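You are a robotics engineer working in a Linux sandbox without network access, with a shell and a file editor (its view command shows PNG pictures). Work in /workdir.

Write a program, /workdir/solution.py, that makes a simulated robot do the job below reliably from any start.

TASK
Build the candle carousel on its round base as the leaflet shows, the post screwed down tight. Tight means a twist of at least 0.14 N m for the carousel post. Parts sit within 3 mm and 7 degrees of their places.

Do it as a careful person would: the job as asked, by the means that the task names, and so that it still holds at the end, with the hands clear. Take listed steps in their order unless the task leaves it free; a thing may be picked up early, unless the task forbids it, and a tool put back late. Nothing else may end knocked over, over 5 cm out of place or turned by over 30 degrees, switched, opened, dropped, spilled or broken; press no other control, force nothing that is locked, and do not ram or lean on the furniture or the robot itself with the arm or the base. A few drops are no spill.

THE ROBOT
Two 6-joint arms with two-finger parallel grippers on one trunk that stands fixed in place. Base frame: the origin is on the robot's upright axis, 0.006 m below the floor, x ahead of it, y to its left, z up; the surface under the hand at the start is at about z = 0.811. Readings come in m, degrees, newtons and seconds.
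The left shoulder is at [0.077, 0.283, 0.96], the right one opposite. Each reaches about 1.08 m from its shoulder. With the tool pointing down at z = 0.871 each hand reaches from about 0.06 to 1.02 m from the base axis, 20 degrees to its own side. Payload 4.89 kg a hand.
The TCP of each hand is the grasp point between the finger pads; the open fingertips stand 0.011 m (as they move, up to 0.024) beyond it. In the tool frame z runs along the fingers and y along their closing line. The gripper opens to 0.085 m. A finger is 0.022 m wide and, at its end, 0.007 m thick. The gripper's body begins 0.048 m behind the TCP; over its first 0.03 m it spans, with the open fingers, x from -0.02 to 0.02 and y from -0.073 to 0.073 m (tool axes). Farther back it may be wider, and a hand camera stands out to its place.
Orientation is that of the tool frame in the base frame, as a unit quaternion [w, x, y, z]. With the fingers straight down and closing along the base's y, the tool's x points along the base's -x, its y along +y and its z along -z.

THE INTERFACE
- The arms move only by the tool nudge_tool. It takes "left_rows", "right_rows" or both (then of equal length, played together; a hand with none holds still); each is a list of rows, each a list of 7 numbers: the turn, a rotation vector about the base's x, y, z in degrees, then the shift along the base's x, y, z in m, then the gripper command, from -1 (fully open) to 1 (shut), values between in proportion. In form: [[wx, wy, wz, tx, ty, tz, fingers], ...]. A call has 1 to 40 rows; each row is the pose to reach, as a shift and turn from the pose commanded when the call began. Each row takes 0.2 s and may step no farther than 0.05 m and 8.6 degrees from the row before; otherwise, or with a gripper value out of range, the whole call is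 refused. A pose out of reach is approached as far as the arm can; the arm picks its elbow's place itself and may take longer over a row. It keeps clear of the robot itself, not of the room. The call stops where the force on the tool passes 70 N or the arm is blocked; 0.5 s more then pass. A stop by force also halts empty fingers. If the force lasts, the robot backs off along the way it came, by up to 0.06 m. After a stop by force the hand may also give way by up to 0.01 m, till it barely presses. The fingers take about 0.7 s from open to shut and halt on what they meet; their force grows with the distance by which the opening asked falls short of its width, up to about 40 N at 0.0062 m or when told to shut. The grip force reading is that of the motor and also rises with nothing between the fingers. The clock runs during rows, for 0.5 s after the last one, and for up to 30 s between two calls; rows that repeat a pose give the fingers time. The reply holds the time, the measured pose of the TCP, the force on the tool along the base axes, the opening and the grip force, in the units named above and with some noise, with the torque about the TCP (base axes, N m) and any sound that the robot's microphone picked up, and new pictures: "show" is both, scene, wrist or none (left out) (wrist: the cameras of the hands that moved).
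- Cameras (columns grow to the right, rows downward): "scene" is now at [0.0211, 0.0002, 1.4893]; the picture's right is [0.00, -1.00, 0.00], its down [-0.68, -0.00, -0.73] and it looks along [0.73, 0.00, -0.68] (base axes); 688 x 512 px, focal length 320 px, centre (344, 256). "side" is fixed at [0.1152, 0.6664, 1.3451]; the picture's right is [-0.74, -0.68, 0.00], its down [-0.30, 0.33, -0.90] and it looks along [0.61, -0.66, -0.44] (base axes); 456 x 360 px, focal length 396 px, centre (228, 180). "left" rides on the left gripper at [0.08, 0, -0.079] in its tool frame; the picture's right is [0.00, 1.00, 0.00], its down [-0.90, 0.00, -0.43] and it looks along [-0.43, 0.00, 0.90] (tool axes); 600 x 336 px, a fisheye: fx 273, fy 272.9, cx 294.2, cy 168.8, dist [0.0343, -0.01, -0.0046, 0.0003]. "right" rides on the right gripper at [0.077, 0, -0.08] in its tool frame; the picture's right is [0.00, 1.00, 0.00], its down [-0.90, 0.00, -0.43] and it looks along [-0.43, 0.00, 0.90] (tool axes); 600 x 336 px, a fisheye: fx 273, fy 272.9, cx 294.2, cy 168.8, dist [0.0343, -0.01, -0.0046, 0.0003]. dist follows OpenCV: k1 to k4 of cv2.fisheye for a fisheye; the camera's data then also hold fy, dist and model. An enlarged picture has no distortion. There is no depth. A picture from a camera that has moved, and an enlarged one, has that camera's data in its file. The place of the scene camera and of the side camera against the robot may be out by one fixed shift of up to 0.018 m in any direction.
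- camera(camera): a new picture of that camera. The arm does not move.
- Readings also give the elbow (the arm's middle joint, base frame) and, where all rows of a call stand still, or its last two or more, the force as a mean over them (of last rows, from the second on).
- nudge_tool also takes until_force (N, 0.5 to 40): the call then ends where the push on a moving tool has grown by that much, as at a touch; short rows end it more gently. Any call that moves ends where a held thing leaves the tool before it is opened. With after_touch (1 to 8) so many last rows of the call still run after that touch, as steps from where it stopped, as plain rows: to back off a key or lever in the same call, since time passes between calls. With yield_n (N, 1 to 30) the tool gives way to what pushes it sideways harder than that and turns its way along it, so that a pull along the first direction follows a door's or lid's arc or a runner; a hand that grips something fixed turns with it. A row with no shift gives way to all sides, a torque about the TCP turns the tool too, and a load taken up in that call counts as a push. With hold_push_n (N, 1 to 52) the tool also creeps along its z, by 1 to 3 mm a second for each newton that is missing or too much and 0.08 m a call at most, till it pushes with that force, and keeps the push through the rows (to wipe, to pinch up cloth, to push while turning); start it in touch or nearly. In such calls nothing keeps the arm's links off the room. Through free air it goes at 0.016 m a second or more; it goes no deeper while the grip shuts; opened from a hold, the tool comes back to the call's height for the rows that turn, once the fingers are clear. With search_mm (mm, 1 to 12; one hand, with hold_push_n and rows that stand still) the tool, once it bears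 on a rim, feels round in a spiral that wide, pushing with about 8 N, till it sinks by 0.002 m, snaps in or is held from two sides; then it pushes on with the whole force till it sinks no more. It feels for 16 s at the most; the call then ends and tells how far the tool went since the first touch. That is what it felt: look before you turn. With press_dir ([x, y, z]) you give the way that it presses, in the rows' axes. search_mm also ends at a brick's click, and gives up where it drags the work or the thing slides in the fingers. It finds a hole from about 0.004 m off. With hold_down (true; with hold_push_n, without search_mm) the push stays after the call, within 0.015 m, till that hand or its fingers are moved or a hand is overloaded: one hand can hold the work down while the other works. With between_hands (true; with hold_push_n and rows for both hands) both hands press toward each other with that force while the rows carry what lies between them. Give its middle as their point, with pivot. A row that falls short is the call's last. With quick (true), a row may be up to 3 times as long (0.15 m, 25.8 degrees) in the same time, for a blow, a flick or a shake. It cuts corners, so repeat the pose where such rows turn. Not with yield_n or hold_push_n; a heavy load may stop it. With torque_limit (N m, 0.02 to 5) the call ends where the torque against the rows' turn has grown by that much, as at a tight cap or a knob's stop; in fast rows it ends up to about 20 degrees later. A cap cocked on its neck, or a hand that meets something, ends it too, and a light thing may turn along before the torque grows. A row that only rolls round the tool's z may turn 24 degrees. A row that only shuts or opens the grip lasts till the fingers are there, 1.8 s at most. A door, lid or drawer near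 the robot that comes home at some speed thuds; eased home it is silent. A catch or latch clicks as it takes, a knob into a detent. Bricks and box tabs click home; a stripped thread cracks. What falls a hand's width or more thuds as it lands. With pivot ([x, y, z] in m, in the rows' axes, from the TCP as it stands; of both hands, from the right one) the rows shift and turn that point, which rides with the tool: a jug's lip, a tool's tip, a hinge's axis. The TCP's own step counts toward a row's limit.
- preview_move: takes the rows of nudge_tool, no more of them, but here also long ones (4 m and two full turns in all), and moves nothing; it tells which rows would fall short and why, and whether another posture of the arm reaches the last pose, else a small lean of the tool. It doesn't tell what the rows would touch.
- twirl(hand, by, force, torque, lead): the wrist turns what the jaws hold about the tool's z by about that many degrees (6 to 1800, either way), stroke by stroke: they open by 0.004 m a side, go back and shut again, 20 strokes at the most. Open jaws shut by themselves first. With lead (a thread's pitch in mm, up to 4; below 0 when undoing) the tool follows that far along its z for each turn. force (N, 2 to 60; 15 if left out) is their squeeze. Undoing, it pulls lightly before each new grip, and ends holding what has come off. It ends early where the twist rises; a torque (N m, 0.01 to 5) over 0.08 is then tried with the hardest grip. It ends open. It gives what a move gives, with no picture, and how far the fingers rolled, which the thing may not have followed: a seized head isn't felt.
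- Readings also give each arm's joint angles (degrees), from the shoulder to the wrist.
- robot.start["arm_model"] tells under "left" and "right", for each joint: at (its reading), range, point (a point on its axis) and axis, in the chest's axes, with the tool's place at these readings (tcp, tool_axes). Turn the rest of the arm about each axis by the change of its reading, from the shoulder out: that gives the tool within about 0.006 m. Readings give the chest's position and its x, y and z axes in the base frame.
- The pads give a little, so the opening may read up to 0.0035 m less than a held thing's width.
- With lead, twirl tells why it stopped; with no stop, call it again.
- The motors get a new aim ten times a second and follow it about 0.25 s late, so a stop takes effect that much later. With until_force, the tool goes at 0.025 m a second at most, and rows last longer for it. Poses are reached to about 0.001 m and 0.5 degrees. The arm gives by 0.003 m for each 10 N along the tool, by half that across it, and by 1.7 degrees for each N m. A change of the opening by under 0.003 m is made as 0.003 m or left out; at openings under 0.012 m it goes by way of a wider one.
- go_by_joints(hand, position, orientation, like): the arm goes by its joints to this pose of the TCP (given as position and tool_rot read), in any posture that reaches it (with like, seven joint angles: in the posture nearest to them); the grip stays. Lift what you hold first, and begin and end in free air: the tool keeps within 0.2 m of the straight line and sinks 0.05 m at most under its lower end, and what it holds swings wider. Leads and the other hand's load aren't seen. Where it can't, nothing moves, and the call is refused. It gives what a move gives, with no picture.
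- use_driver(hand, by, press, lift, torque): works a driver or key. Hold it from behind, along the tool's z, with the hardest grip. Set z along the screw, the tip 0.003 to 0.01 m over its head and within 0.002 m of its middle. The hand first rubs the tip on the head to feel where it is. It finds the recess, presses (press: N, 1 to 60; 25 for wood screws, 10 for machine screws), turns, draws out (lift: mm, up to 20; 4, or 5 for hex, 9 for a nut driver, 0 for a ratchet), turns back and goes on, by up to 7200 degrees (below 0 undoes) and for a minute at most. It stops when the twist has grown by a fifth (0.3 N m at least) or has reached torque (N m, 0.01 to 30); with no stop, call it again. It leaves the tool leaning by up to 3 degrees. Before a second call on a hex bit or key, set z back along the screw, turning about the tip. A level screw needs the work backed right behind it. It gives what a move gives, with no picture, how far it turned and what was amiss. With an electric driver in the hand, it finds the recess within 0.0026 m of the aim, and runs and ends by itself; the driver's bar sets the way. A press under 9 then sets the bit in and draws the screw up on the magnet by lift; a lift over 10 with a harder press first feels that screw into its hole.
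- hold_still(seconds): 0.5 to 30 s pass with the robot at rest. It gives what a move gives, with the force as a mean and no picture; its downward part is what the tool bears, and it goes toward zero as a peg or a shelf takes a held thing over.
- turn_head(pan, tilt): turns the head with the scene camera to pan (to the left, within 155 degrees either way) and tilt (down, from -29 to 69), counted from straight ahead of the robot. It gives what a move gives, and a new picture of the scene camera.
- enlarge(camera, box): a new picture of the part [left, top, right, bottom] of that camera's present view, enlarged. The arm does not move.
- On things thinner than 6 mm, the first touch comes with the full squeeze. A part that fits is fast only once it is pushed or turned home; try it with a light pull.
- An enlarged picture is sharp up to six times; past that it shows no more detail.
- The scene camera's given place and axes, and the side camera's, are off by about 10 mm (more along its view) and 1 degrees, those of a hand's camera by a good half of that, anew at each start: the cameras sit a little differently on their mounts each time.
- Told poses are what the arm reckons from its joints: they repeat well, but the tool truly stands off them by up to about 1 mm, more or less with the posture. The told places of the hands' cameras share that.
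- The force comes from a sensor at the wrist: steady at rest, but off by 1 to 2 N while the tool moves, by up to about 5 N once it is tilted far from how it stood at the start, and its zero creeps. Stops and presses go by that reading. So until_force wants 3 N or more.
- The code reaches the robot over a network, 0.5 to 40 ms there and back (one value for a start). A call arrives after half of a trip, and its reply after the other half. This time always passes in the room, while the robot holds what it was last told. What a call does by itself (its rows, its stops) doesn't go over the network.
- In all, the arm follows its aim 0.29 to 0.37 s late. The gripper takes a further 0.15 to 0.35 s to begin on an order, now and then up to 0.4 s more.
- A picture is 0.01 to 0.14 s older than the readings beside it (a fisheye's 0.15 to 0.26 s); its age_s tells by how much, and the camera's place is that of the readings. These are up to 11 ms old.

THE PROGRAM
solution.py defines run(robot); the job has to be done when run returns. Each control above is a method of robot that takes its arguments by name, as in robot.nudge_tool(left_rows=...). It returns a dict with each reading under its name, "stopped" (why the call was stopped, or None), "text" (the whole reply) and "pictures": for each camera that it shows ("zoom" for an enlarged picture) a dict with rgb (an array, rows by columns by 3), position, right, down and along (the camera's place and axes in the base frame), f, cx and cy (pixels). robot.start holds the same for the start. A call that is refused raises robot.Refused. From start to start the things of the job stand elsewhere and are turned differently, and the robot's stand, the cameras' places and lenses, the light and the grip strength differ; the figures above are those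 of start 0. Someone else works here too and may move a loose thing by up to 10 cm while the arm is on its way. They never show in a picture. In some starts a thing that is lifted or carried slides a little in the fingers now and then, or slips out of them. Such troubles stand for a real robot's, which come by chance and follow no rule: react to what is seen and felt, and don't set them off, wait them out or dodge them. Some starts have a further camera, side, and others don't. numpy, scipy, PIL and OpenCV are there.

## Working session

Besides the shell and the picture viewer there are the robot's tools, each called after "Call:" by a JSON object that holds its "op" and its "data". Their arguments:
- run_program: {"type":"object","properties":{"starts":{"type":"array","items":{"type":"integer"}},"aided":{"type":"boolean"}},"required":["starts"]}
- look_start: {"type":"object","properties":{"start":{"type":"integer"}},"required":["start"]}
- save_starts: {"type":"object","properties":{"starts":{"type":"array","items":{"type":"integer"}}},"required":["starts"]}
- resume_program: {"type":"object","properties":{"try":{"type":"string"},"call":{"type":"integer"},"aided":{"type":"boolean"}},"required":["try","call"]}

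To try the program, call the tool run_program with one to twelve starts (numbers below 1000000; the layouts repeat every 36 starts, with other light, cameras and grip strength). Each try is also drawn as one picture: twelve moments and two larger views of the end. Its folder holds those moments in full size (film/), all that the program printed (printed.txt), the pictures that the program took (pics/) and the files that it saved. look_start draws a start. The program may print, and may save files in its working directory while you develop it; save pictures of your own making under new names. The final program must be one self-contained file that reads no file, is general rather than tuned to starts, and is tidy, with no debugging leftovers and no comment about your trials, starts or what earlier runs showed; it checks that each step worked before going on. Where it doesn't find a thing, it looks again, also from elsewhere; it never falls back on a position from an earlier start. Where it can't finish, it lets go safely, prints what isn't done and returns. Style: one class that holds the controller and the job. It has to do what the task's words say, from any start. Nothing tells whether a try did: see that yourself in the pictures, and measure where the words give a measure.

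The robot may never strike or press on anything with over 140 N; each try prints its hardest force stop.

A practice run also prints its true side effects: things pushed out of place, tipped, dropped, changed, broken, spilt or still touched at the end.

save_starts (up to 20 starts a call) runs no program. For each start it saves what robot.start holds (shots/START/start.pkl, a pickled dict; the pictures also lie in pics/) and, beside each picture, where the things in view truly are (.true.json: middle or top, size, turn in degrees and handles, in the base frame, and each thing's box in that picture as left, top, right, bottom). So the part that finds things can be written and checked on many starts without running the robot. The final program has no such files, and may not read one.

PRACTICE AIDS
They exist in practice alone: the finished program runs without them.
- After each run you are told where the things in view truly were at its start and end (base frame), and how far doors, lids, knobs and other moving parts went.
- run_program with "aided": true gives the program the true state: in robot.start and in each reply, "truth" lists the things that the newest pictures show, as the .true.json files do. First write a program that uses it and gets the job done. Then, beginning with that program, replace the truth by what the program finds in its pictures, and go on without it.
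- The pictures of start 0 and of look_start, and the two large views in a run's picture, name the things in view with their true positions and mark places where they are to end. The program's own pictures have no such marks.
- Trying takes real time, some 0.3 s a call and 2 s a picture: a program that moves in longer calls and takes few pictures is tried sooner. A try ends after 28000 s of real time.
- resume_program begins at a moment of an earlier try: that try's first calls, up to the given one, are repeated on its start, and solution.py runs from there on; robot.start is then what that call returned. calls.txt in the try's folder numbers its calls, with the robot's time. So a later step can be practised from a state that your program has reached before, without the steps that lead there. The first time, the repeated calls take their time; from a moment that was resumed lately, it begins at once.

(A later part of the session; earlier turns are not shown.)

```bash
cd /workdir && ls && wc -l src/*.py && cat mk.sh && cat src/a_geom.py
```

```text
dev
mk.sh
pics
runs
shots
solution.py
src
start0
  423 src/a_geom.py
  227 src/b_vision.py
  873 src/c_job.py
 1523 total
#!/bin/bash
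# mk.sh final | mk.sh MAXT [snapshot] [extra file]
cd /workdir
if [ "$1" = final ]; then cat src/a_geom.py src/b_vision.py src/c_job.py > solution.py
else cat src/a_geom.py src/b_vision.py src/c_job.py dev/hooks.py $3 > solution.py; echo "MAXT = ${1:-0}" >> solution.py
[ -n "$2" ] && echo "RESUME = '/workdir/runs/$2'" >> solution.py; fi
python -c "import solution" && rm -rf __pycache__
"""Builds the candle carousel in the leaflet's order: post, platform, trees, sleeve, candles, fan wheel.

Things are found and measured by fitting their outlines to enlarged pictures; the cameras are first calibrated
on the carousel's base. Grips and paths are chosen against a model of the arms and of all that was seen. Each part
is lined up over its place by eye, lowered by touch, and looked at again once the hand has left it.

Poses are 4 x 4 matrices in the base frame. Lengths are in metres, except in the shape tables (millimetres).
"""
import functools
import itertools

import cv2
import numpy as np
from scipy.optimize import least_squares
from scipy.spatial.transform import Rotation

MM = 0.001
DEG = np.pi / 180
UP = np.array([0.0, 0.0, 1.0])
HANDS = ('left', 'right')
OTHER = {'left': 'right', 'right': 'left'}
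SIDE = {'left': 1, 'right': -1}
FULL_OPENING = 0.085


class Record:
    """Named values."""

    def __init__(self, **values):
        vars(self).update(values)


# ---------------------------------------------------------------------------------------------------- geometry

def length(vector):
    return float(np.linalg.norm(vector))


def unit(vectors):
    return vectors / (np.linalg.norm(vectors, axis=-1, keepdims=True) + 1e-12)


def wrap(angle, period=2 * np.pi):
    return (angle + period / 2) % period - period / 2


def bearing(vector):
    return np.arctan2(vector[1], vector[0])


def heading(angle):
    return np.array([np.cos(angle), np.sin(angle), 0.0])


def angle_between(a, b):
    return float(np.arccos(np.clip(a @ b, -1, 1)))


def frame(position=(0, 0, 0), turn=(0, 0, 0)):
    pose = np.eye(4)
    pose[:3, :3] = cv2.Rodrigues(np.array(turn, float))[0]
    pose[:3, 3] = position
    return pose


def frame_of_axes(position, axes):
    return frame(position, Rotation.from_matrix(np.transpose(axes)).as_rotvec())


def turn_of(pose):
    return Rotation.from_matrix(pose[:3, :3]).as_rotvec()


def inverse(pose):
    return np.linalg.inv(pose)


def apply(pose, points):
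    return np.asarray(points) @ pose[:3, :3].T + pose[:3, 3]


def spin(angle):
    return frame(turn=angle * UP)


def rise(height):
    return frame(height * UP)


def swing(source, target):
    """The shortest turn from one direction to another, as a rotation vector."""
    return unit(np.cross(source, target)) * angle_between(source, target)


def tool_frame(azimuth, lean):
    """A tool pointing down with its camera toward the azimuth, and its back leaning that way by the angle."""
    return spin(azimuth) @ frame(turn=(0, lean, 0)) @ frame(turn=(np.pi, 0, 0))


def steps(reach, step):
    count = int(round(reach / step))
    return np.arange(-count, count + 1) * step


def lattice(*axes):
    return np.stack(np.meshgrid(*axes, indexing='ij'), -1).reshape(-1, len(axes))


def spread(span, spacing, least=1):
    """Fractions that mark the middles of equal pieces of the span."""
    count = max(least, int(round(span / spacing)))
    return (np.arange(count) + 0.5) / count


# ------------------------------------------------------------------------------------------------------ shapes

def circle(radius, z, count, phase=0.0):
    return np.array([radius * heading(phase + 2 * np.pi * k / count) + z * UP for k in range(count)])


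def turned(profile, rims=(), at=(0, 0)):
    """A solid of revolution: its (radius, height) profile from the bottom up, and the circles that show on it."""
    return Record(profile=profile, rims=rims, at=np.array([at[0], at[1], 0.0]))


def make_shape(solids=(), boxes=(), lines=(), plates=(), paint=None, symmetry=0, grain=7, envelope=()):
    """Tables for drawing and for clearance. Boxes are (low, high) corners, plates are flat polygons 2 mm thick,
    paint gives points that show each colour, and envelope is solids that only stand in for the plates' bulk."""
    cones, flanks, edges, skin = [], [], [], []
    for index, solid in enumerate([*solids, *envelope]):
        for (r0, z0), (r1, z1) in itertools.pairwise(solid.profile):
            slant = np.hypot(r1 - r0, z1 - z0)
            for t in np.linspace(0, 1, 2 + int(slant / grain)):
                radius = r0 + t * (r1 - r0)
                skin.extend(solid.at + circle(radius, z0 + t * (z1 - z0), 4 + int(5 * radius / grain)))
            if z1 > z0:
                slope = (r1 - r0) / (z1 - z0)
                cones.append([*solid.at[:2], r0, z0, z1, slope / MM])
                if index < len(solids):
                    flanks.extend([*solid.at[:2], r0 + t * (r1 - r0), z0 + t * (z1 - z0), slope / MM]
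                                  for t in spread(slant, 1.5 if slant < 50 else 2.5))
        for radius, z in solid.rims:
            for point in circle(radius, z, int(2 * np.pi * radius / (1.5 if radius < 30 else 3.5))):
                edges.append([solid.at + point, unit(np.cross(UP, point)), np.zeros(3)])
    for low, high in np.array(boxes, float):
        points = lattice(*(np.linspace(a, b, 2 + int((b - a) / grain)) for a, b in zip(low, high)))
        skin.extend(points[((points == low) | (points == high)).any(1)])
    strokes = [(a, b, np.zeros(3)) for a, b in np.array(lines, float)]
    for plate in plates:
        face = unit(np.cross(plate[1] - plate[0], plate[2] - plate[1]))
        strokes.extend((a, b, face) for a, b in itertools.pairwise(plate))
    for a, b, face in strokes:
        edges.extend([a + t * (b - a), unit(b - a), face] for t in spread(length(b - a), grain / 2))
    skin = np.array(skin) * MM
    return Record(cones=np.reshape(cones, (-1, 6)) * MM, own_cones=len(cones) - len(envelope),
                  flanks=np.reshape(flanks, (-1, 5)) * MM, edges=np.reshape(edges, (-1, 3, 3)) * MM,
                  boxes=np.reshape(boxes, (-1, 2, 3)) * MM, skin=skin, low=skin.min(0), high=skin.max(0),
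                  middle=(skin.min(0) + skin.max(0)) / 2 * (UP if solids else 1), symmetry=symmetry,
                  paint={colour: np.array(points, float) * MM for colour, points in (paint or {}).items()})


def on_axis(*heights):
    return [(0, 0, z) for z in heights]


def fan_blade(angle):
    across = np.cos(27.8 * DEG) * heading(angle + np.pi / 2) + np.sin(27.8 * DEG) * UP
    corners = [(18, -3.3), (70, -16), (75, -8), (75, 8), (70, 16), (18, 3.3)]
    return np.array([radius * heading(angle) + width * across + 10 * UP for radius, width in corners])


CUPS = circle(67, 24, 4, np.pi / 4)
PEGS = circle(31, 6, 3)
RACKED, RACK_FLOOR = ('candle', 'sleeve'), 6 * MM
LEAFLET_FACE = [(0, -210, 2), (0, 210, 2), (150, 210, 265), (150, -210, 265), (0, -210, 2)]

SHAPES = {
    'base': make_shape(
        [turned([(82, 0), (84.8, 3.8), (84.8, 16), (80.8, 24), (0, 24)], [(84.8, 3.8), (84.8, 16), (80.8, 24)]),
         turned([(2.8, 24), (2.8, 33)]),
         *(turned([(11.65, 24), (11.65, 40.5)], [(11.65, 24), (11.65, 40.5), (8.35, 40.5)], at) for at in CUPS)],
        paint={'pine': [*circle(30, 24, 4), *circle(68, 24, 4)]}, symmetry=4),
    'post': make_shape(
        [turned([(13.9, 0), (13.9, 26), (10, 30), (2.97, 30), (2.97, 183.8), (1.8, 185)],
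                [(13.9, 0), (13.9, 26), (10, 30), (2.97, 183.8), (1.8, 185)])],
        paint={'walnut': on_axis(3, 8, 13), 'brass': on_axis(70, 100, 130, 160)}),
    'platform': make_shape(
        [turned([(45.9, 0), (45.9, 6), (9, 6), (9, 22)], [(45.9, 0), (45.9, 6), (9, 6), (9, 22), (3.35, 21.5)]),
         *(turned([(2.9, 6), (2.9, 15), (1.9, 16)], [(2.9, 6), (2.9, 15)], at) for at in PEGS)],
        paint={'white': [*circle(36, 6, 3, np.pi / 3), *circle(22, 6, 3, np.pi / 3), (0, 0, 8)]}, symmetry=3),
    'tree': make_shape(
        [turned([(10.85, 0), (10.85, 13.2), (13.4, 13.2), (13.4, 21.2), (8.5, 31.1), (11.45, 31.1), (5.5, 44.1),
                 (8, 44.1), (1.2, 60)], [(10.85, 0), (13.4, 13.2), (11.45, 31.1), (8, 44.1), (1.2, 60)])],
        paint={'green': on_axis(20, 26, 33, 40, 47)}),
    'sleeve': make_shape(
        [turned([(8.45, 0), (8.45, 98)], [(8.45, 0), (8.45, 98), (3.45, 97.5)])],
        paint={'beech': on_axis(32, 45, 58, 71, 84)}),
    'candle': make_shape(
        [turned([(7.9, 0), (7.9, 70), (2.6, 76.3)], [(7.9, 0.5), (7.9, 70), (2.6, 76.3)])],
        paint={'red': on_axis(30, 40, 50, 60, 68)}),
    'fan wheel': make_shape(
        [turned([(13.85, 16), (13.85, 19.2), (8.9, 22), (8.9, 35.3), (3.8, 40)], [(13.85, 19.2), (8.9, 35.3)])],
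        plates=[fan_blade(k * np.pi / 4) for k in range(8)],
        envelope=[turned([(size, 10 - size / 1.6), (size, 10 + size / 1.6)], at=at)
                  for radius, size in ((30, 6), (46, 10), (62, 14.5)) for at in circle(radius, 0, 8)],
        paint={'pine': circle(58, 11, 8), 'walnut': on_axis(20, 26, 32)}, symmetry=8),
    'holder': make_shape(envelope=[turned([(23, 0), (23, 24), (12, 24)])]),
    'leaflet': make_shape(
        boxes=[((x, -210, 1.77 * x), (193, 210, 1.77 * (x + 10))) for x in range(0, 150, 10)],
        lines=list(itertools.pairwise(LEAFLET_FACE)), grain=20,
        paint={'white': [(x, y, 1.77 * x) for x in (15, 60, 100) for y in (-190, -55, 55, 190)]}),
    'record player': make_shape(
        boxes=[((-25, -5, 0), (330, 420, 90)), ((20, 25, 90), (330, 200, 135))], grain=20,
        lines=[((10, 0, 4), (300, 0, 4)), ((15, 12, 80), (300, 12, 80)), ((10, 15, 80), (10, 120, 80))],
        paint={'cream': [(x, 0, 45) for x in (30, 110, 190, 270)], 'slate': [(40, 26, 80), (130, 26, 80)]}),
    'phone': make_shape(
        boxes=[((-105, -100, 0), (105, 100, 75)), ((-35, -100, 75), (105, 100, 115))], grain=20,
        lines=[((-100, -85, 0), (-100, 85, 0)), ((-90, 95, 0), (90, 95, 0))],
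        paint={'slate': [(-85, -70, 20), (-85, 0, 20), (-85, 70, 20), (0, 92, 20), (80, 92, 30), (70, 40, 70)]}),
}

# Each colour's middle and width in log(red / green), log(blue / green) and log(brightness).
COLOURS = {
    'pine': ((0.18, -0.36, 5.25), (0.09, 0.17, 0.45)),
    'beech': ((0.24, -0.52, 5.0), (0.11, 0.25, 0.5)),
    'brass': ((0.38, -1.1, 4.7), (0.25, 0.75, 0.7)),
    'walnut': ((0.5, -0.5, 4.15), (0.25, 0.5, 0.45)),
    'green': ((-0.9, -0.38, 4.6), (0.45, 0.25, 0.8)),
    'red': ((1.6, -0.2, 5.0), (0.5, 0.5, 0.6)),
    'white': ((-0.03, 0.0, 5.3), (0.1, 0.13, 0.45)),
    'cream': ((0.02, -0.22, 5.1), (0.1, 0.16, 0.5)),
    'slate': ((-0.12, 0.1, 3.7), (0.3, 0.3, 0.8)),
}


def body(kind, pose):
    return Record(kind=kind, shape=SHAPES[kind], pose=pose)


def moved(thing, pose):
    return Record(**{**vars(thing), 'pose': pose})


def others(things, one):
    return [thing for thing in things if thing is not one]


def middle_of(thing):
    return apply(thing.pose, thing.shape.middle)


def tilt_of(thing):
    return angle_between(thing.pose[:3, 2], UP)


def displaced(thing, shift, turn):
    """The thing's pose after a shift in the room's axes and a turn about its middle in its own axes."""
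    middle = frame(thing.shape.middle)
    return frame(shift) @ thing.pose @ middle @ frame(turn=turn) @ inverse(middle)


def holder_of(thing):
    """The piece of the candle block round a standing candle or sleeve, as a list."""
    racked = thing.kind in RACKED and tilt_of(thing) < 20 * DEG
    return [body('holder', frame(thing.pose[:3, 3] - RACK_FLOOR * UP))] if racked else []


def skin_of(things):
    return np.vstack([np.zeros((0, 3)), *(apply(thing.pose, thing.shape.skin) for thing in things)])


def gap_to(thing, points, limit):
    """The distance from the thing to the nearest of the points, up to the limit; negative inside it."""
    shape = thing.shape
    local = (points - thing.pose[:3, 3]) @ thing.pose[:3, :3]
    for axis in range(3):
        local = local[(local[:, axis] > shape.low[axis] - limit) & (local[:, axis] < shape.high[axis] + limit)]
    if not len(local):
        return limit
    x, y, r0, z0, z1, slope = shape.cones.T[:, :, None]
    radius = r0 + slope * (np.clip(local[:, 2], z0, z1) - z0)
    past_cones = np.stack([np.hypot(local[:, 0] - x, local[:, 1] - y) - radius,
                           np.maximum(z0 - local[:, 2], local[:, 2] - z1)], -1)
    past_boxes = np.maximum(shape.boxes[:, :1] - local, local - shape.boxes[:, 1:])
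    return min((np.linalg.norm(np.maximum(past, 0), axis=-1) + np.minimum(past.max(-1), 0)).min(initial=limit)
               for past in (past_cones, past_boxes))


def screened(shape, points, eye, margin):
    """Which points the shape, grown by the margin, hides from the eye. A margin below zero is for its own points."""
    ray = 0.8 * (eye - points) + 1e-12  # ends short of the camera's own housing
    x, y, r0, z0, z1, slope = (shape.cones if margin > 0 else shape.cones[:shape.own_cones]).T[:, :, None]
    bottom, top = (z0 - margin / 3 - points[:, 2]) / ray[:, 2], (z1 + margin / 3 - points[:, 2]) / ray[:, 2]
    first, last = np.maximum(np.minimum(bottom, top), 0), np.minimum(np.maximum(bottom, top), 1)
    dx, dy = points[:, 0] - x, points[:, 1] - y
    radius, growth = r0 + margin + slope * (points[:, 2] - z0), slope * ray[:, 2]
    a = ray[:, 0] ** 2 + ray[:, 1] ** 2 - growth ** 2
    b = dx * ray[:, 0] + dy * ray[:, 1] - radius * growth
    t = np.stack([first, last, np.clip(-b / a, first, last)])
    in_cone = (last > first) & (a * t * t + 2 * b * t + dx * dx + dy * dy < radius ** 2).any(0)
    near, far = (shape.boxes[:, :1] - margin - points) / ray, (shape.boxes[:, 1:] + margin - points) / ray
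    in_box = np.minimum(near, far).max(-1, initial=0) < np.maximum(near, far).min(-1, initial=1)
    return in_cone.any(0) | in_box.any(0)


def in_sight(points, eye, screens):
    seen = np.ones(len(points), bool)
    rays = unit(points - eye)
    for screen in screens:
        offset, size = middle_of(screen) - eye, length(screen.shape.high - screen.shape.middle) + 12 * MM
        if (rays @ offset).max(initial=0) ** 2 < offset @ offset - size ** 2:
            continue
        local = inverse(screen.pose)
        margin = {'link': 12 * MM, 'gripper': 3 * MM, 'fingers': 1.5 * MM}.get(screen.kind, 0.5 * MM)
        seen &= ~screened(screen.shape, apply(local, points), apply(local, eye), margin)
    return seen


def outline(thing, eye, screens=()):
    """Points and tangents, in the thing's own frame, of the edges that the eye sees of it."""
    shape, local_eye = thing.shape, apply(inverse(thing.pose), eye)
    middle, along, face = shape.edges.transpose(1, 0, 2)
    ray = local_eye - middle
    facing = np.sign((face * ray).sum(1) * (np.cross(along, face) * ray).sum(1))
    points, tangents = [middle - facing[:, None] * face], [along]
    x, y, radius, z, slope = shape.flanks.T
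    cosine = (radius + slope * (local_eye[2] - z)) / np.hypot(local_eye[0] - x, local_eye[1] - y)
    shows = np.abs(cosine) < 1
    for side in (-1, 1):
        angle = np.arctan2(local_eye[1] - y, local_eye[0] - x) + side * np.arccos(np.clip(cosine, -1, 1))
        points.append(np.c_[x + radius * np.cos(angle), y + radius * np.sin(angle), z][shows])
        tangents.append(np.c_[slope * np.cos(angle), slope * np.sin(angle), np.ones_like(z)][shows])
    points, tangents = np.vstack(points), unit(np.vstack(tangents))
    seen = ~screened(shape, points, local_eye, -0.15 * MM) if len(shape.cones) else np.ones(len(points), bool)
    seen[seen] = in_sight(apply(thing.pose, points[seen]), eye, screens)
    return points[seen], tangents[seen]


# ---------------------------------------------------------------------------------------------------- the arms

UPPER_ARM, FOREARM, WRIST_OFFSET, WRIST_LINK, TOOL_LENGTH = 0.425, 0.392, 0.134, 0.1, 0.2422


def shoulder_of(hand):
    return np.array([0.06, 0.42 * SIDE[hand], 0.96])


def fingertip(opening):
    """How far the fingertips stand beyond the TCP at this opening."""
    return np.sqrt(0.057 ** 2 - (opening / 2 - 0.0054) ** 2) - 0.0326


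@functools.cache
def gripper_shapes(opening_mm):
    """The fingers, and the rest of the gripper with its camera, in the tool frame."""
    pad, tip = opening_mm / 2, fingertip(opening_mm * MM) / MM

    def pair(half_width, inner, outer, back, front):
        return [((-half_width, inner, back), (half_width, outer, front)),
                ((-half_width, -outer, back), (half_width, -inner, front))]

    fingers = pair(11, pad, pad + 7.5, tip - 38, tip) + pair(7.5, pad, pad + 13.5, tip - 40, tip - 6)
    links = (pair(13.5, pad, pad + 33, tip - 58, tip - 38) + pair(18, pad / 2 + 2, pad / 2 + 54, -50, tip - 56)
             + pair(20, 0, 42, -100, -48) + pair(14, 42, 64 + pad / 5, -96, -48))
    fittings = [((-55, -22, -122), (-28, 22, -83)), ((62, -15, -118), (101, 15, -79)), ((35, -7, -129), (75, 7, -101))]
    return (make_shape(boxes=fingers, grain=12),
            make_shape([turned([(39, -200), (39, -97)])], boxes=links + fittings, grain=20))


@functools.cache
def link_shape(span_mm, radius_mm):
    return make_shape([turned([(0, -55), (radius_mm, -55), (radius_mm, span_mm + 55), (0, span_mm + 55)])], grain=25)


def posture(hand, tool):
    """The arm's joints for a tool pose, elbow up and well within their ranges, or None."""
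    shoulder, along = shoulder_of(hand), tool[:3, 2]
    wrist = tool[:3, 3] - TOOL_LENGTH * along
    radius = length((wrist - shoulder)[:2])
    if radius < 0.25:
        return None
    yaw = bearing(wrist - shoulder) + SIDE[hand] * np.arcsin(WRIST_OFFSET / radius)
    ahead, across = heading(yaw), heading(yaw + np.pi / 2)
    roll = np.arctan2(-tool[:3, 0] @ across, tool[:3, 1] @ across)
    knuckle = wrist - WRIST_LINK * unit((along @ ahead) * UP - along[2] * ahead)
    out, height = (knuckle - shoulder) @ ahead, knuckle[2] - shoulder[2]
    span = np.hypot(out, height)
    fold = abs(along @ across)
    if fold > 0.92 or abs(roll) > 168 * DEG or out < 0.12 or not 0.22 < span < 0.808:
        return None
    pitch = np.arctan2(height, out) + np.arccos((span ** 2 + UPPER_ARM ** 2 - FOREARM ** 2) / (2 * span * UPPER_ARM))
    elbow = shoulder + UPPER_ARM * (np.cos(pitch) * ahead + np.sin(pitch) * UP)
    inward = -SIDE[hand] * WRIST_OFFSET * across
    links = [(shoulder + inward, elbow + inward, 60), (elbow, knuckle - inward, 48),
             (knuckle - inward, knuckle, 43), (knuckle, wrist, 43), (wrist, wrist + 0.01 * along, 43)]
    strain = max(abs(roll) - 110 * DEG, 0) + max(span - 0.77, 0) / 0.04 + max(fold - 0.8, 0) / 0.06
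    return Record(yaw=yaw, roll=roll, strain=strain, links=links)


def arm_bodies(joints, tool, opening):
    fingers, gripper = gripper_shapes(round(opening / MM))
    things = [Record(kind='fingers', shape=fingers, pose=tool), Record(kind='gripper', shape=gripper, pose=tool)]
    for a, b, radius in joints.links if joints else ():
        things.append(Record(kind='link', shape=link_shape(round(length(b - a) / MM), radius),
                             pose=frame(a, swing(UP, unit(b - a)))))
    return things


def between(hand, start, goal, step, turn_step):
    """Tool poses along the straight line to the goal, turning the way round that the last joint allows."""
    def coordinates(tool):
        tilt = swing(UP, -tool[:3, 2])
        azimuth = bearing(frame(turn=-tilt)[:3, :3] @ tool[:3, 0])
        joints = posture(hand, tool)
        near = np.pi + (joints.yaw + joints.roll if joints else bearing(tool[:3, 3] - shoulder_of(hand)))
        return np.r_[tool[:3, 3], tilt, near + wrap(azimuth - near)]

    first, change = coordinates(start), coordinates(goal) - coordinates(start)
    count = int(np.ceil(max(length(change[:3]) / step, length(change[3:]) / turn_step, 1e-3)))
    path = first + np.linspace(0, 1, count + 1)[1:, None] * change
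    return [frame(point[:3], point[3:6]) @ tool_frame(point[6], 0) for point in path]
```

```bash
cd /workdir && cat src/b_vision.py
```

```text
# ------------------------------------------------------------------------------------------------------ vision

def told_pose(picture):
    return frame_of_axes(picture['position'], [picture['right'], picture['down'], picture['along']])


def make_view(picture, correction):
    """An undistorted picture with the corrected pose of its camera."""
    rgb = np.asarray(picture['rgb'], np.float32)
    return Record(rgb=rgb, tone=cv2.GaussianBlur(16 * np.sqrt(rgb + 8), (0, 0), 0.9), fields={}, slack=0.0,
                  pose=told_pose(picture) @ correction, focal=picture['f'], size=np.array(rgb.shape[1::-1]),
                  centre=np.array([picture['cx'], picture['cy']]) - 0.5)


def project(view, points):
    """The points' pixels, and how many pixels a metre makes at each of them."""
    local = (points - view.pose[:3, 3]) @ view.pose[:3, :3]
    scale = view.focal / np.maximum(local[..., 2], 0.01)
    return local[..., :2] * scale[..., None] + view.centre, scale


def in_picture(view, pixels):
    return ((pixels > 2) & (pixels < view.size - 3)).all(-1)


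def sample(image, pixels):
    """The image at the pixels; zero outside it."""
    flat = pixels.reshape(-1, 2).astype(np.float32)
    sheet = np.pad(flat, ((0, 1000 - len(flat) % 1000), (0, 0))).reshape(-1, 1000, 2)
    values = cv2.remap(image, sheet, None, cv2.INTER_LINEAR).reshape(-1, image.shape[2])
    return values[:len(flat)].reshape(*pixels.shape[:-1], image.shape[2])


def drawn(view, pose, points, tangents):
    """An outline in the picture: its points in the room, their pixels, normals and scales."""
    places = apply(pose, points)
    pixels, scale = project(view, places)
    along = unit(project(view, apply(pose, points + 1e-5 * tangents))[0] - pixels)
    return places, pixels, along[:, ::-1] * (1, -1), scale


def edge_field(view, blur):
    """The picture's edges as doubled-angle vectors, whose length hardly depends on contrast."""
    blur = max(0.7, round(2 * blur) / 2)
    if blur not in view.fields:
        gx, gy = (cv2.Sobel(view.tone, -1, *order) / 4 for order in ((1, 0), (0, 1)))
        tensor = np.dstack([(gx * gx - gy * gy).sum(2), 2 * (gx * gy).sum(2), (gx * gx + gy * gy).sum(2)])
        tensor = cv2.GaussianBlur(tensor / (tensor[..., 2:] + 25 ** 2), (0, 0), blur) * np.hypot(1, blur / 1.5)
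        view.fields[blur] = (1.3 * tensor[..., :2] / (tensor[..., 2:] + 0.3)).astype(np.float32)
    return view.fields[blur]


def edge_match(view, thing, shifts, step, edges):
    """For each shift of the thing, the summed agreement of its outline with the picture; and the points' number."""
    places, _, normals, scale = drawn(view, thing.pose, *edges)
    if not len(places):
        return np.zeros(len(shifts)), 0
    few = slice(None, None, 1 + len(places) // 160)
    x, y = normals[few].T
    found = sample(edge_field(view, 0.5 * step * scale.mean()), project(view, places[few] + shifts[:, None])[0])
    return (found[..., 0] * (x * x - y * y) + found[..., 1] * 2 * x * y).mean(1) * len(places), len(places)


def colour_match(view, thing, shifts, screens=()):
    """For each shift of the thing, how well each of its painted points in sight shows its colour (0 to 1)."""
    matches = []
    for colour, points in thing.shape.paint.items():
        points = apply(thing.pose, points)
        points = points[in_sight(points, view.pose[:3, 3], screens)]
        pixels = project(view, points + shifts[:, None])[0]
        red, green, blue = np.moveaxis(np.log(sample(view.rgb, pixels) + 10), -1, 0)
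        middle, width = COLOURS[colour]
        off = (np.stack([red - green, blue - green, np.maximum(np.maximum(red, green), blue)], -1) - middle) / width
        matches.append(in_picture(view, pixels) / (1 + ((off ** 2).sum(-1) / 2) ** 2))
    return np.hstack(matches)


def detect(views, kind, attitudes, spots, step):
    """Likely poses of a thing, best first. Each attitude is tried with the thing's middle over each spot."""
    found = []
    for view in views:
        visible = spots[in_picture(view, project(view, spots)[0])]
        middle = Record(shape=Record(paint={c: np.zeros((1, 3)) for c in SHAPES[kind].paint}), pose=None)
        hopeful = {}
        for attitude in attitudes:
            thing = body(kind, attitude)
            thing.pose = frame(-middle_of(thing) * (1, 1, 0)) @ attitude
            level = round(middle_of(thing)[2], 3)
            if level not in hopeful:
                shows = colour_match(view, moved(middle, rise(level)), visible).max(1)
                hopeful[level] = visible[shows > 0.15] if len(thing.shape.cones) else visible
            colour = colour_match(view, thing, hopeful[level]).mean(1)
            shifts, colour = hopeful[level][colour > 0.45], colour[colour > 0.45]
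            tiles = np.floor(shifts[:, 0] / 0.12) * 100 + np.floor(shifts[:, 1] / 0.12)
            for tile in np.unique(tiles):
                here, tint = shifts[tiles == tile], colour[tiles == tile]
                guess = moved(thing, frame(here.mean(0)) @ thing.pose)
                edges = outline(guess, view.pose[:3, 3], holder_of(guess))
                match, count = edge_match(view, guess, here - here.mean(0), step, edges)
                score = match / max(count, 1) * tint
                while score.max() > 0.15:
                    best = here[score.argmax()]
                    found.append(Record(**vars(body(kind, frame(best) @ thing.pose)), score=score.max()))
                    score[np.linalg.norm(here - best, axis=1) < 0.02] = 0
    return sorted(found, key=lambda thing: -thing.score)


def scan(views, things, poses, shifts, step, screens):
    """Moves things that are joined together to where they match best: the first takes one of the poses, shifted."""
    def moved_along(pose):
        return [moved(thing, pose @ inverse(things[0].pose) @ thing.pose) for thing in things]

    best, best_pose, nearness = -np.inf, None, 1 - 0.01 * np.linalg.norm(shifts, axis=1) / step
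    for pose in poses:
        group, total, count, tints = moved_along(pose), np.ones(len(shifts)), 30, [np.ones((len(shifts), 1))]
        for view, thing in itertools.product(views, group):
            in_the_way = [*screens, *others(group, thing)]
            points, tangents = outline(thing, view.pose[:3, 3], in_the_way)
            shown = in_picture(view, project(view, apply(thing.pose, points))[0])
            match, number = edge_match(view, thing, shifts, step, (points[shown], tangents[shown]))
            total, count = total + match, count + number
            tints.append(colour_match(view, thing, shifts, in_the_way))
        score = nearness * total / count * (0.4 + np.hstack(tints).mean(1))
        if score.max() > best:
            best, best_pose = score.max(), frame(shifts[score.argmax()]) @ pose
    for thing, result in zip(things, moved_along(best_pose)):
        thing.pose = result.pose


def search(views, things, free, screens):
    """Scans the whole freedom of joined things, from coarse to fine."""
    lever = 0.8 * (things[0].shape.high - things[0].shape.middle).max()
    step = min(max(free[:3].max(), lever * free[3]) / 3.5, 5 * MM)
    while step > 0.6 * MM:
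        spacing = np.repeat([step, step / lever], 3)
        axes = [steps(*pair) for pair in zip(free, spacing)]
        poses = [displaced(things[0], (0, 0, 0), turn) for turn in lattice(*axes[3:])]
        scan(views, things, poses, lattice(*axes[:3]), step, screens)
        free, step = np.minimum(free, spacing * np.repeat([1.3, 1.0], 3)), step / 2.2


def nearest_edges(view, pixels, normals, reach):
    """How far along each normal the likeliest edge lies, in pixels, and whether there is one."""
    offsets = np.arange(-int(reach) - 3, int(reach) + 4)
    line = pixels[:, None] + normals[:, None] * offsets[:, None]
    aside = normals[:, None, ::-1] * (1.5, -1.5)
    left, middle, right = (sample(view.tone, np.clip(line + k * aside, 0, view.size - 1)) for k in (-1, 0, 1))
    tone = (left + middle + right) / 3
    slope = np.linalg.norm(tone[:, 2:] - tone[:, :-2], axis=2)
    before, here, after = slope[:, :-2], slope[:, 1:-1], slope[:, 2:]
    peaks = (here >= before) & (here > after) & (here > 6) & (np.linalg.norm(right - left, axis=2)[:, 2:-2] < here)
    merit = peaks * here / (here + 25) * np.exp(-0.5 * (offsets[2:-2] / reach) ** 2)
    pick = np.arange(len(pixels)), merit.argmax(1)
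    vertex = 0.5 * (before - after)[pick] / np.minimum((before - 2 * here + after)[pick], -1e-6)
    return offsets[2:-2][pick[1]] + np.clip(vertex, -1, 1), peaks.any(1)


def freedom(sideways, upward, tilt, turn=0.0):
    """How far a thing may be from its guessed pose, in millimetres and degrees."""
    return np.array([sideways * MM, sideways * MM, upward * MM, tilt * DEG, tilt * DEG, turn * DEG]) + 1e-6


def fit(views, things, free, screens):
    """Refines the pose of joined things on the edges in all views at once; a view's camera gives by its slack.
    Gives the share of the outline that is met, which is low if any one of the views disagrees."""
    sigma = np.concatenate([free, *(np.full(3, view.slack + 1e-6) for view in views)])
    total, hits, counts = np.zeros(len(sigma)), np.zeros(len(views)), np.zeros(len(views))
    for stage, window in enumerate(np.r_[np.geomspace(1.5, 0.5, 6), 0.4] * MM):
        if stage % 3 == 0:
            traces = [(index, thing, outline(thing, view.pose[:3, 3], [*screens, *others(things, thing)]))
                      for index, view in enumerate(views) for thing in things]
        rows, misses, noises = [np.zeros((0, len(sigma)))], [[]], [[]]
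        hits[:] = counts[:] = 0
        for index, thing, edges in traces:
            view = views[index]
            trace = drawn(view, thing.pose, *edges)
            places, pixels, normals, scale = (values[in_picture(view, trace[1])] for values in trace)
            if not len(places):
                continue
            pixel_reach = max(window * scale.mean(), 1.5)
            offsets, found = nearest_edges(view, pixels, normals, pixel_reach)
            pull = np.c_[normals, -(normals * (pixels - view.centre)).sum(1) / view.focal] @ view.pose[:3, :3].T
            row = np.zeros((len(places), len(sigma)))
            row[:, :3] = row[:, 6 + 3 * index:9 + 3 * index] = pull
            row[:, 3:6] = np.cross(places - middle_of(things[0]), pull) @ things[0].pose[:3, :3]
            rows.append(row[found])
            misses.append((offsets / scale)[found])
            noises.append((pixel_reach / scale)[found] / 3)
            hits[index] += (found & (np.abs(offsets) < max(0.3 * MM * scale.mean(), 1.0))).sum()
            counts[index] += len(places)
        rows, misses, noises = np.vstack(rows), np.concatenate(misses), np.concatenate(noises)
        change = np.zeros(len(sigma))
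        for _ in range(4):
            weight = 0.3 / (noises ** 2 + (misses - rows @ change) ** 2)
            change = np.linalg.solve(rows.T @ (rows * weight[:, None]) + np.diag(sigma ** -2),
                                     rows.T @ (weight * misses) - total / sigma ** 2)
        total += change
        motion = displaced(things[0], change[:3], change[3:6]) @ inverse(things[0].pose)
        for thing in things:
            thing.pose = motion @ thing.pose
        for view, shift in zip(views, change[6:].reshape(-1, 3)):
            view.pose = frame(-shift) @ view.pose
    return min(hits.sum() / (counts.sum() + 10), ((hits + 10) / (counts + 10)).min() + 0.1)


def shows_colour(views, thing, screens=()):
    """How well the thing's colours show where it is thought to be; 0.5 if that is out of sight."""
    matches = np.hstack([colour_match(view, thing, np.zeros((1, 3)), screens)[0] for view in views])
    return (matches.sum() + 0.25) / (np.count_nonzero(matches) + 0.5)


def hand_eye(cameras, sightings):
    """The correction of a hand camera under which its sightings of one fixed thing agree.
    Gives the correction, the thing's pose and the largest disagreement that is left."""
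    def unpack(x):
        return frame(x[:3], x[3:6]), sightings[0] @ frame(x[6:9], x[9:])

    def errors(x):
        correction, pose = unpack(x)
        offsets = [inverse(pose) @ camera @ correction @ inverse(camera) @ seen
                   for camera, seen in zip(cameras, sightings)]
        return np.concatenate([np.r_[offset[:3, 3], 0.12 * turn_of(offset)] for offset in offsets] + [0.01 * x[:6]])

    result = least_squares(errors, np.zeros(12), x_scale=MM, gtol=1e-14)
    return *unpack(result.x), np.abs(result.fun).max()
```

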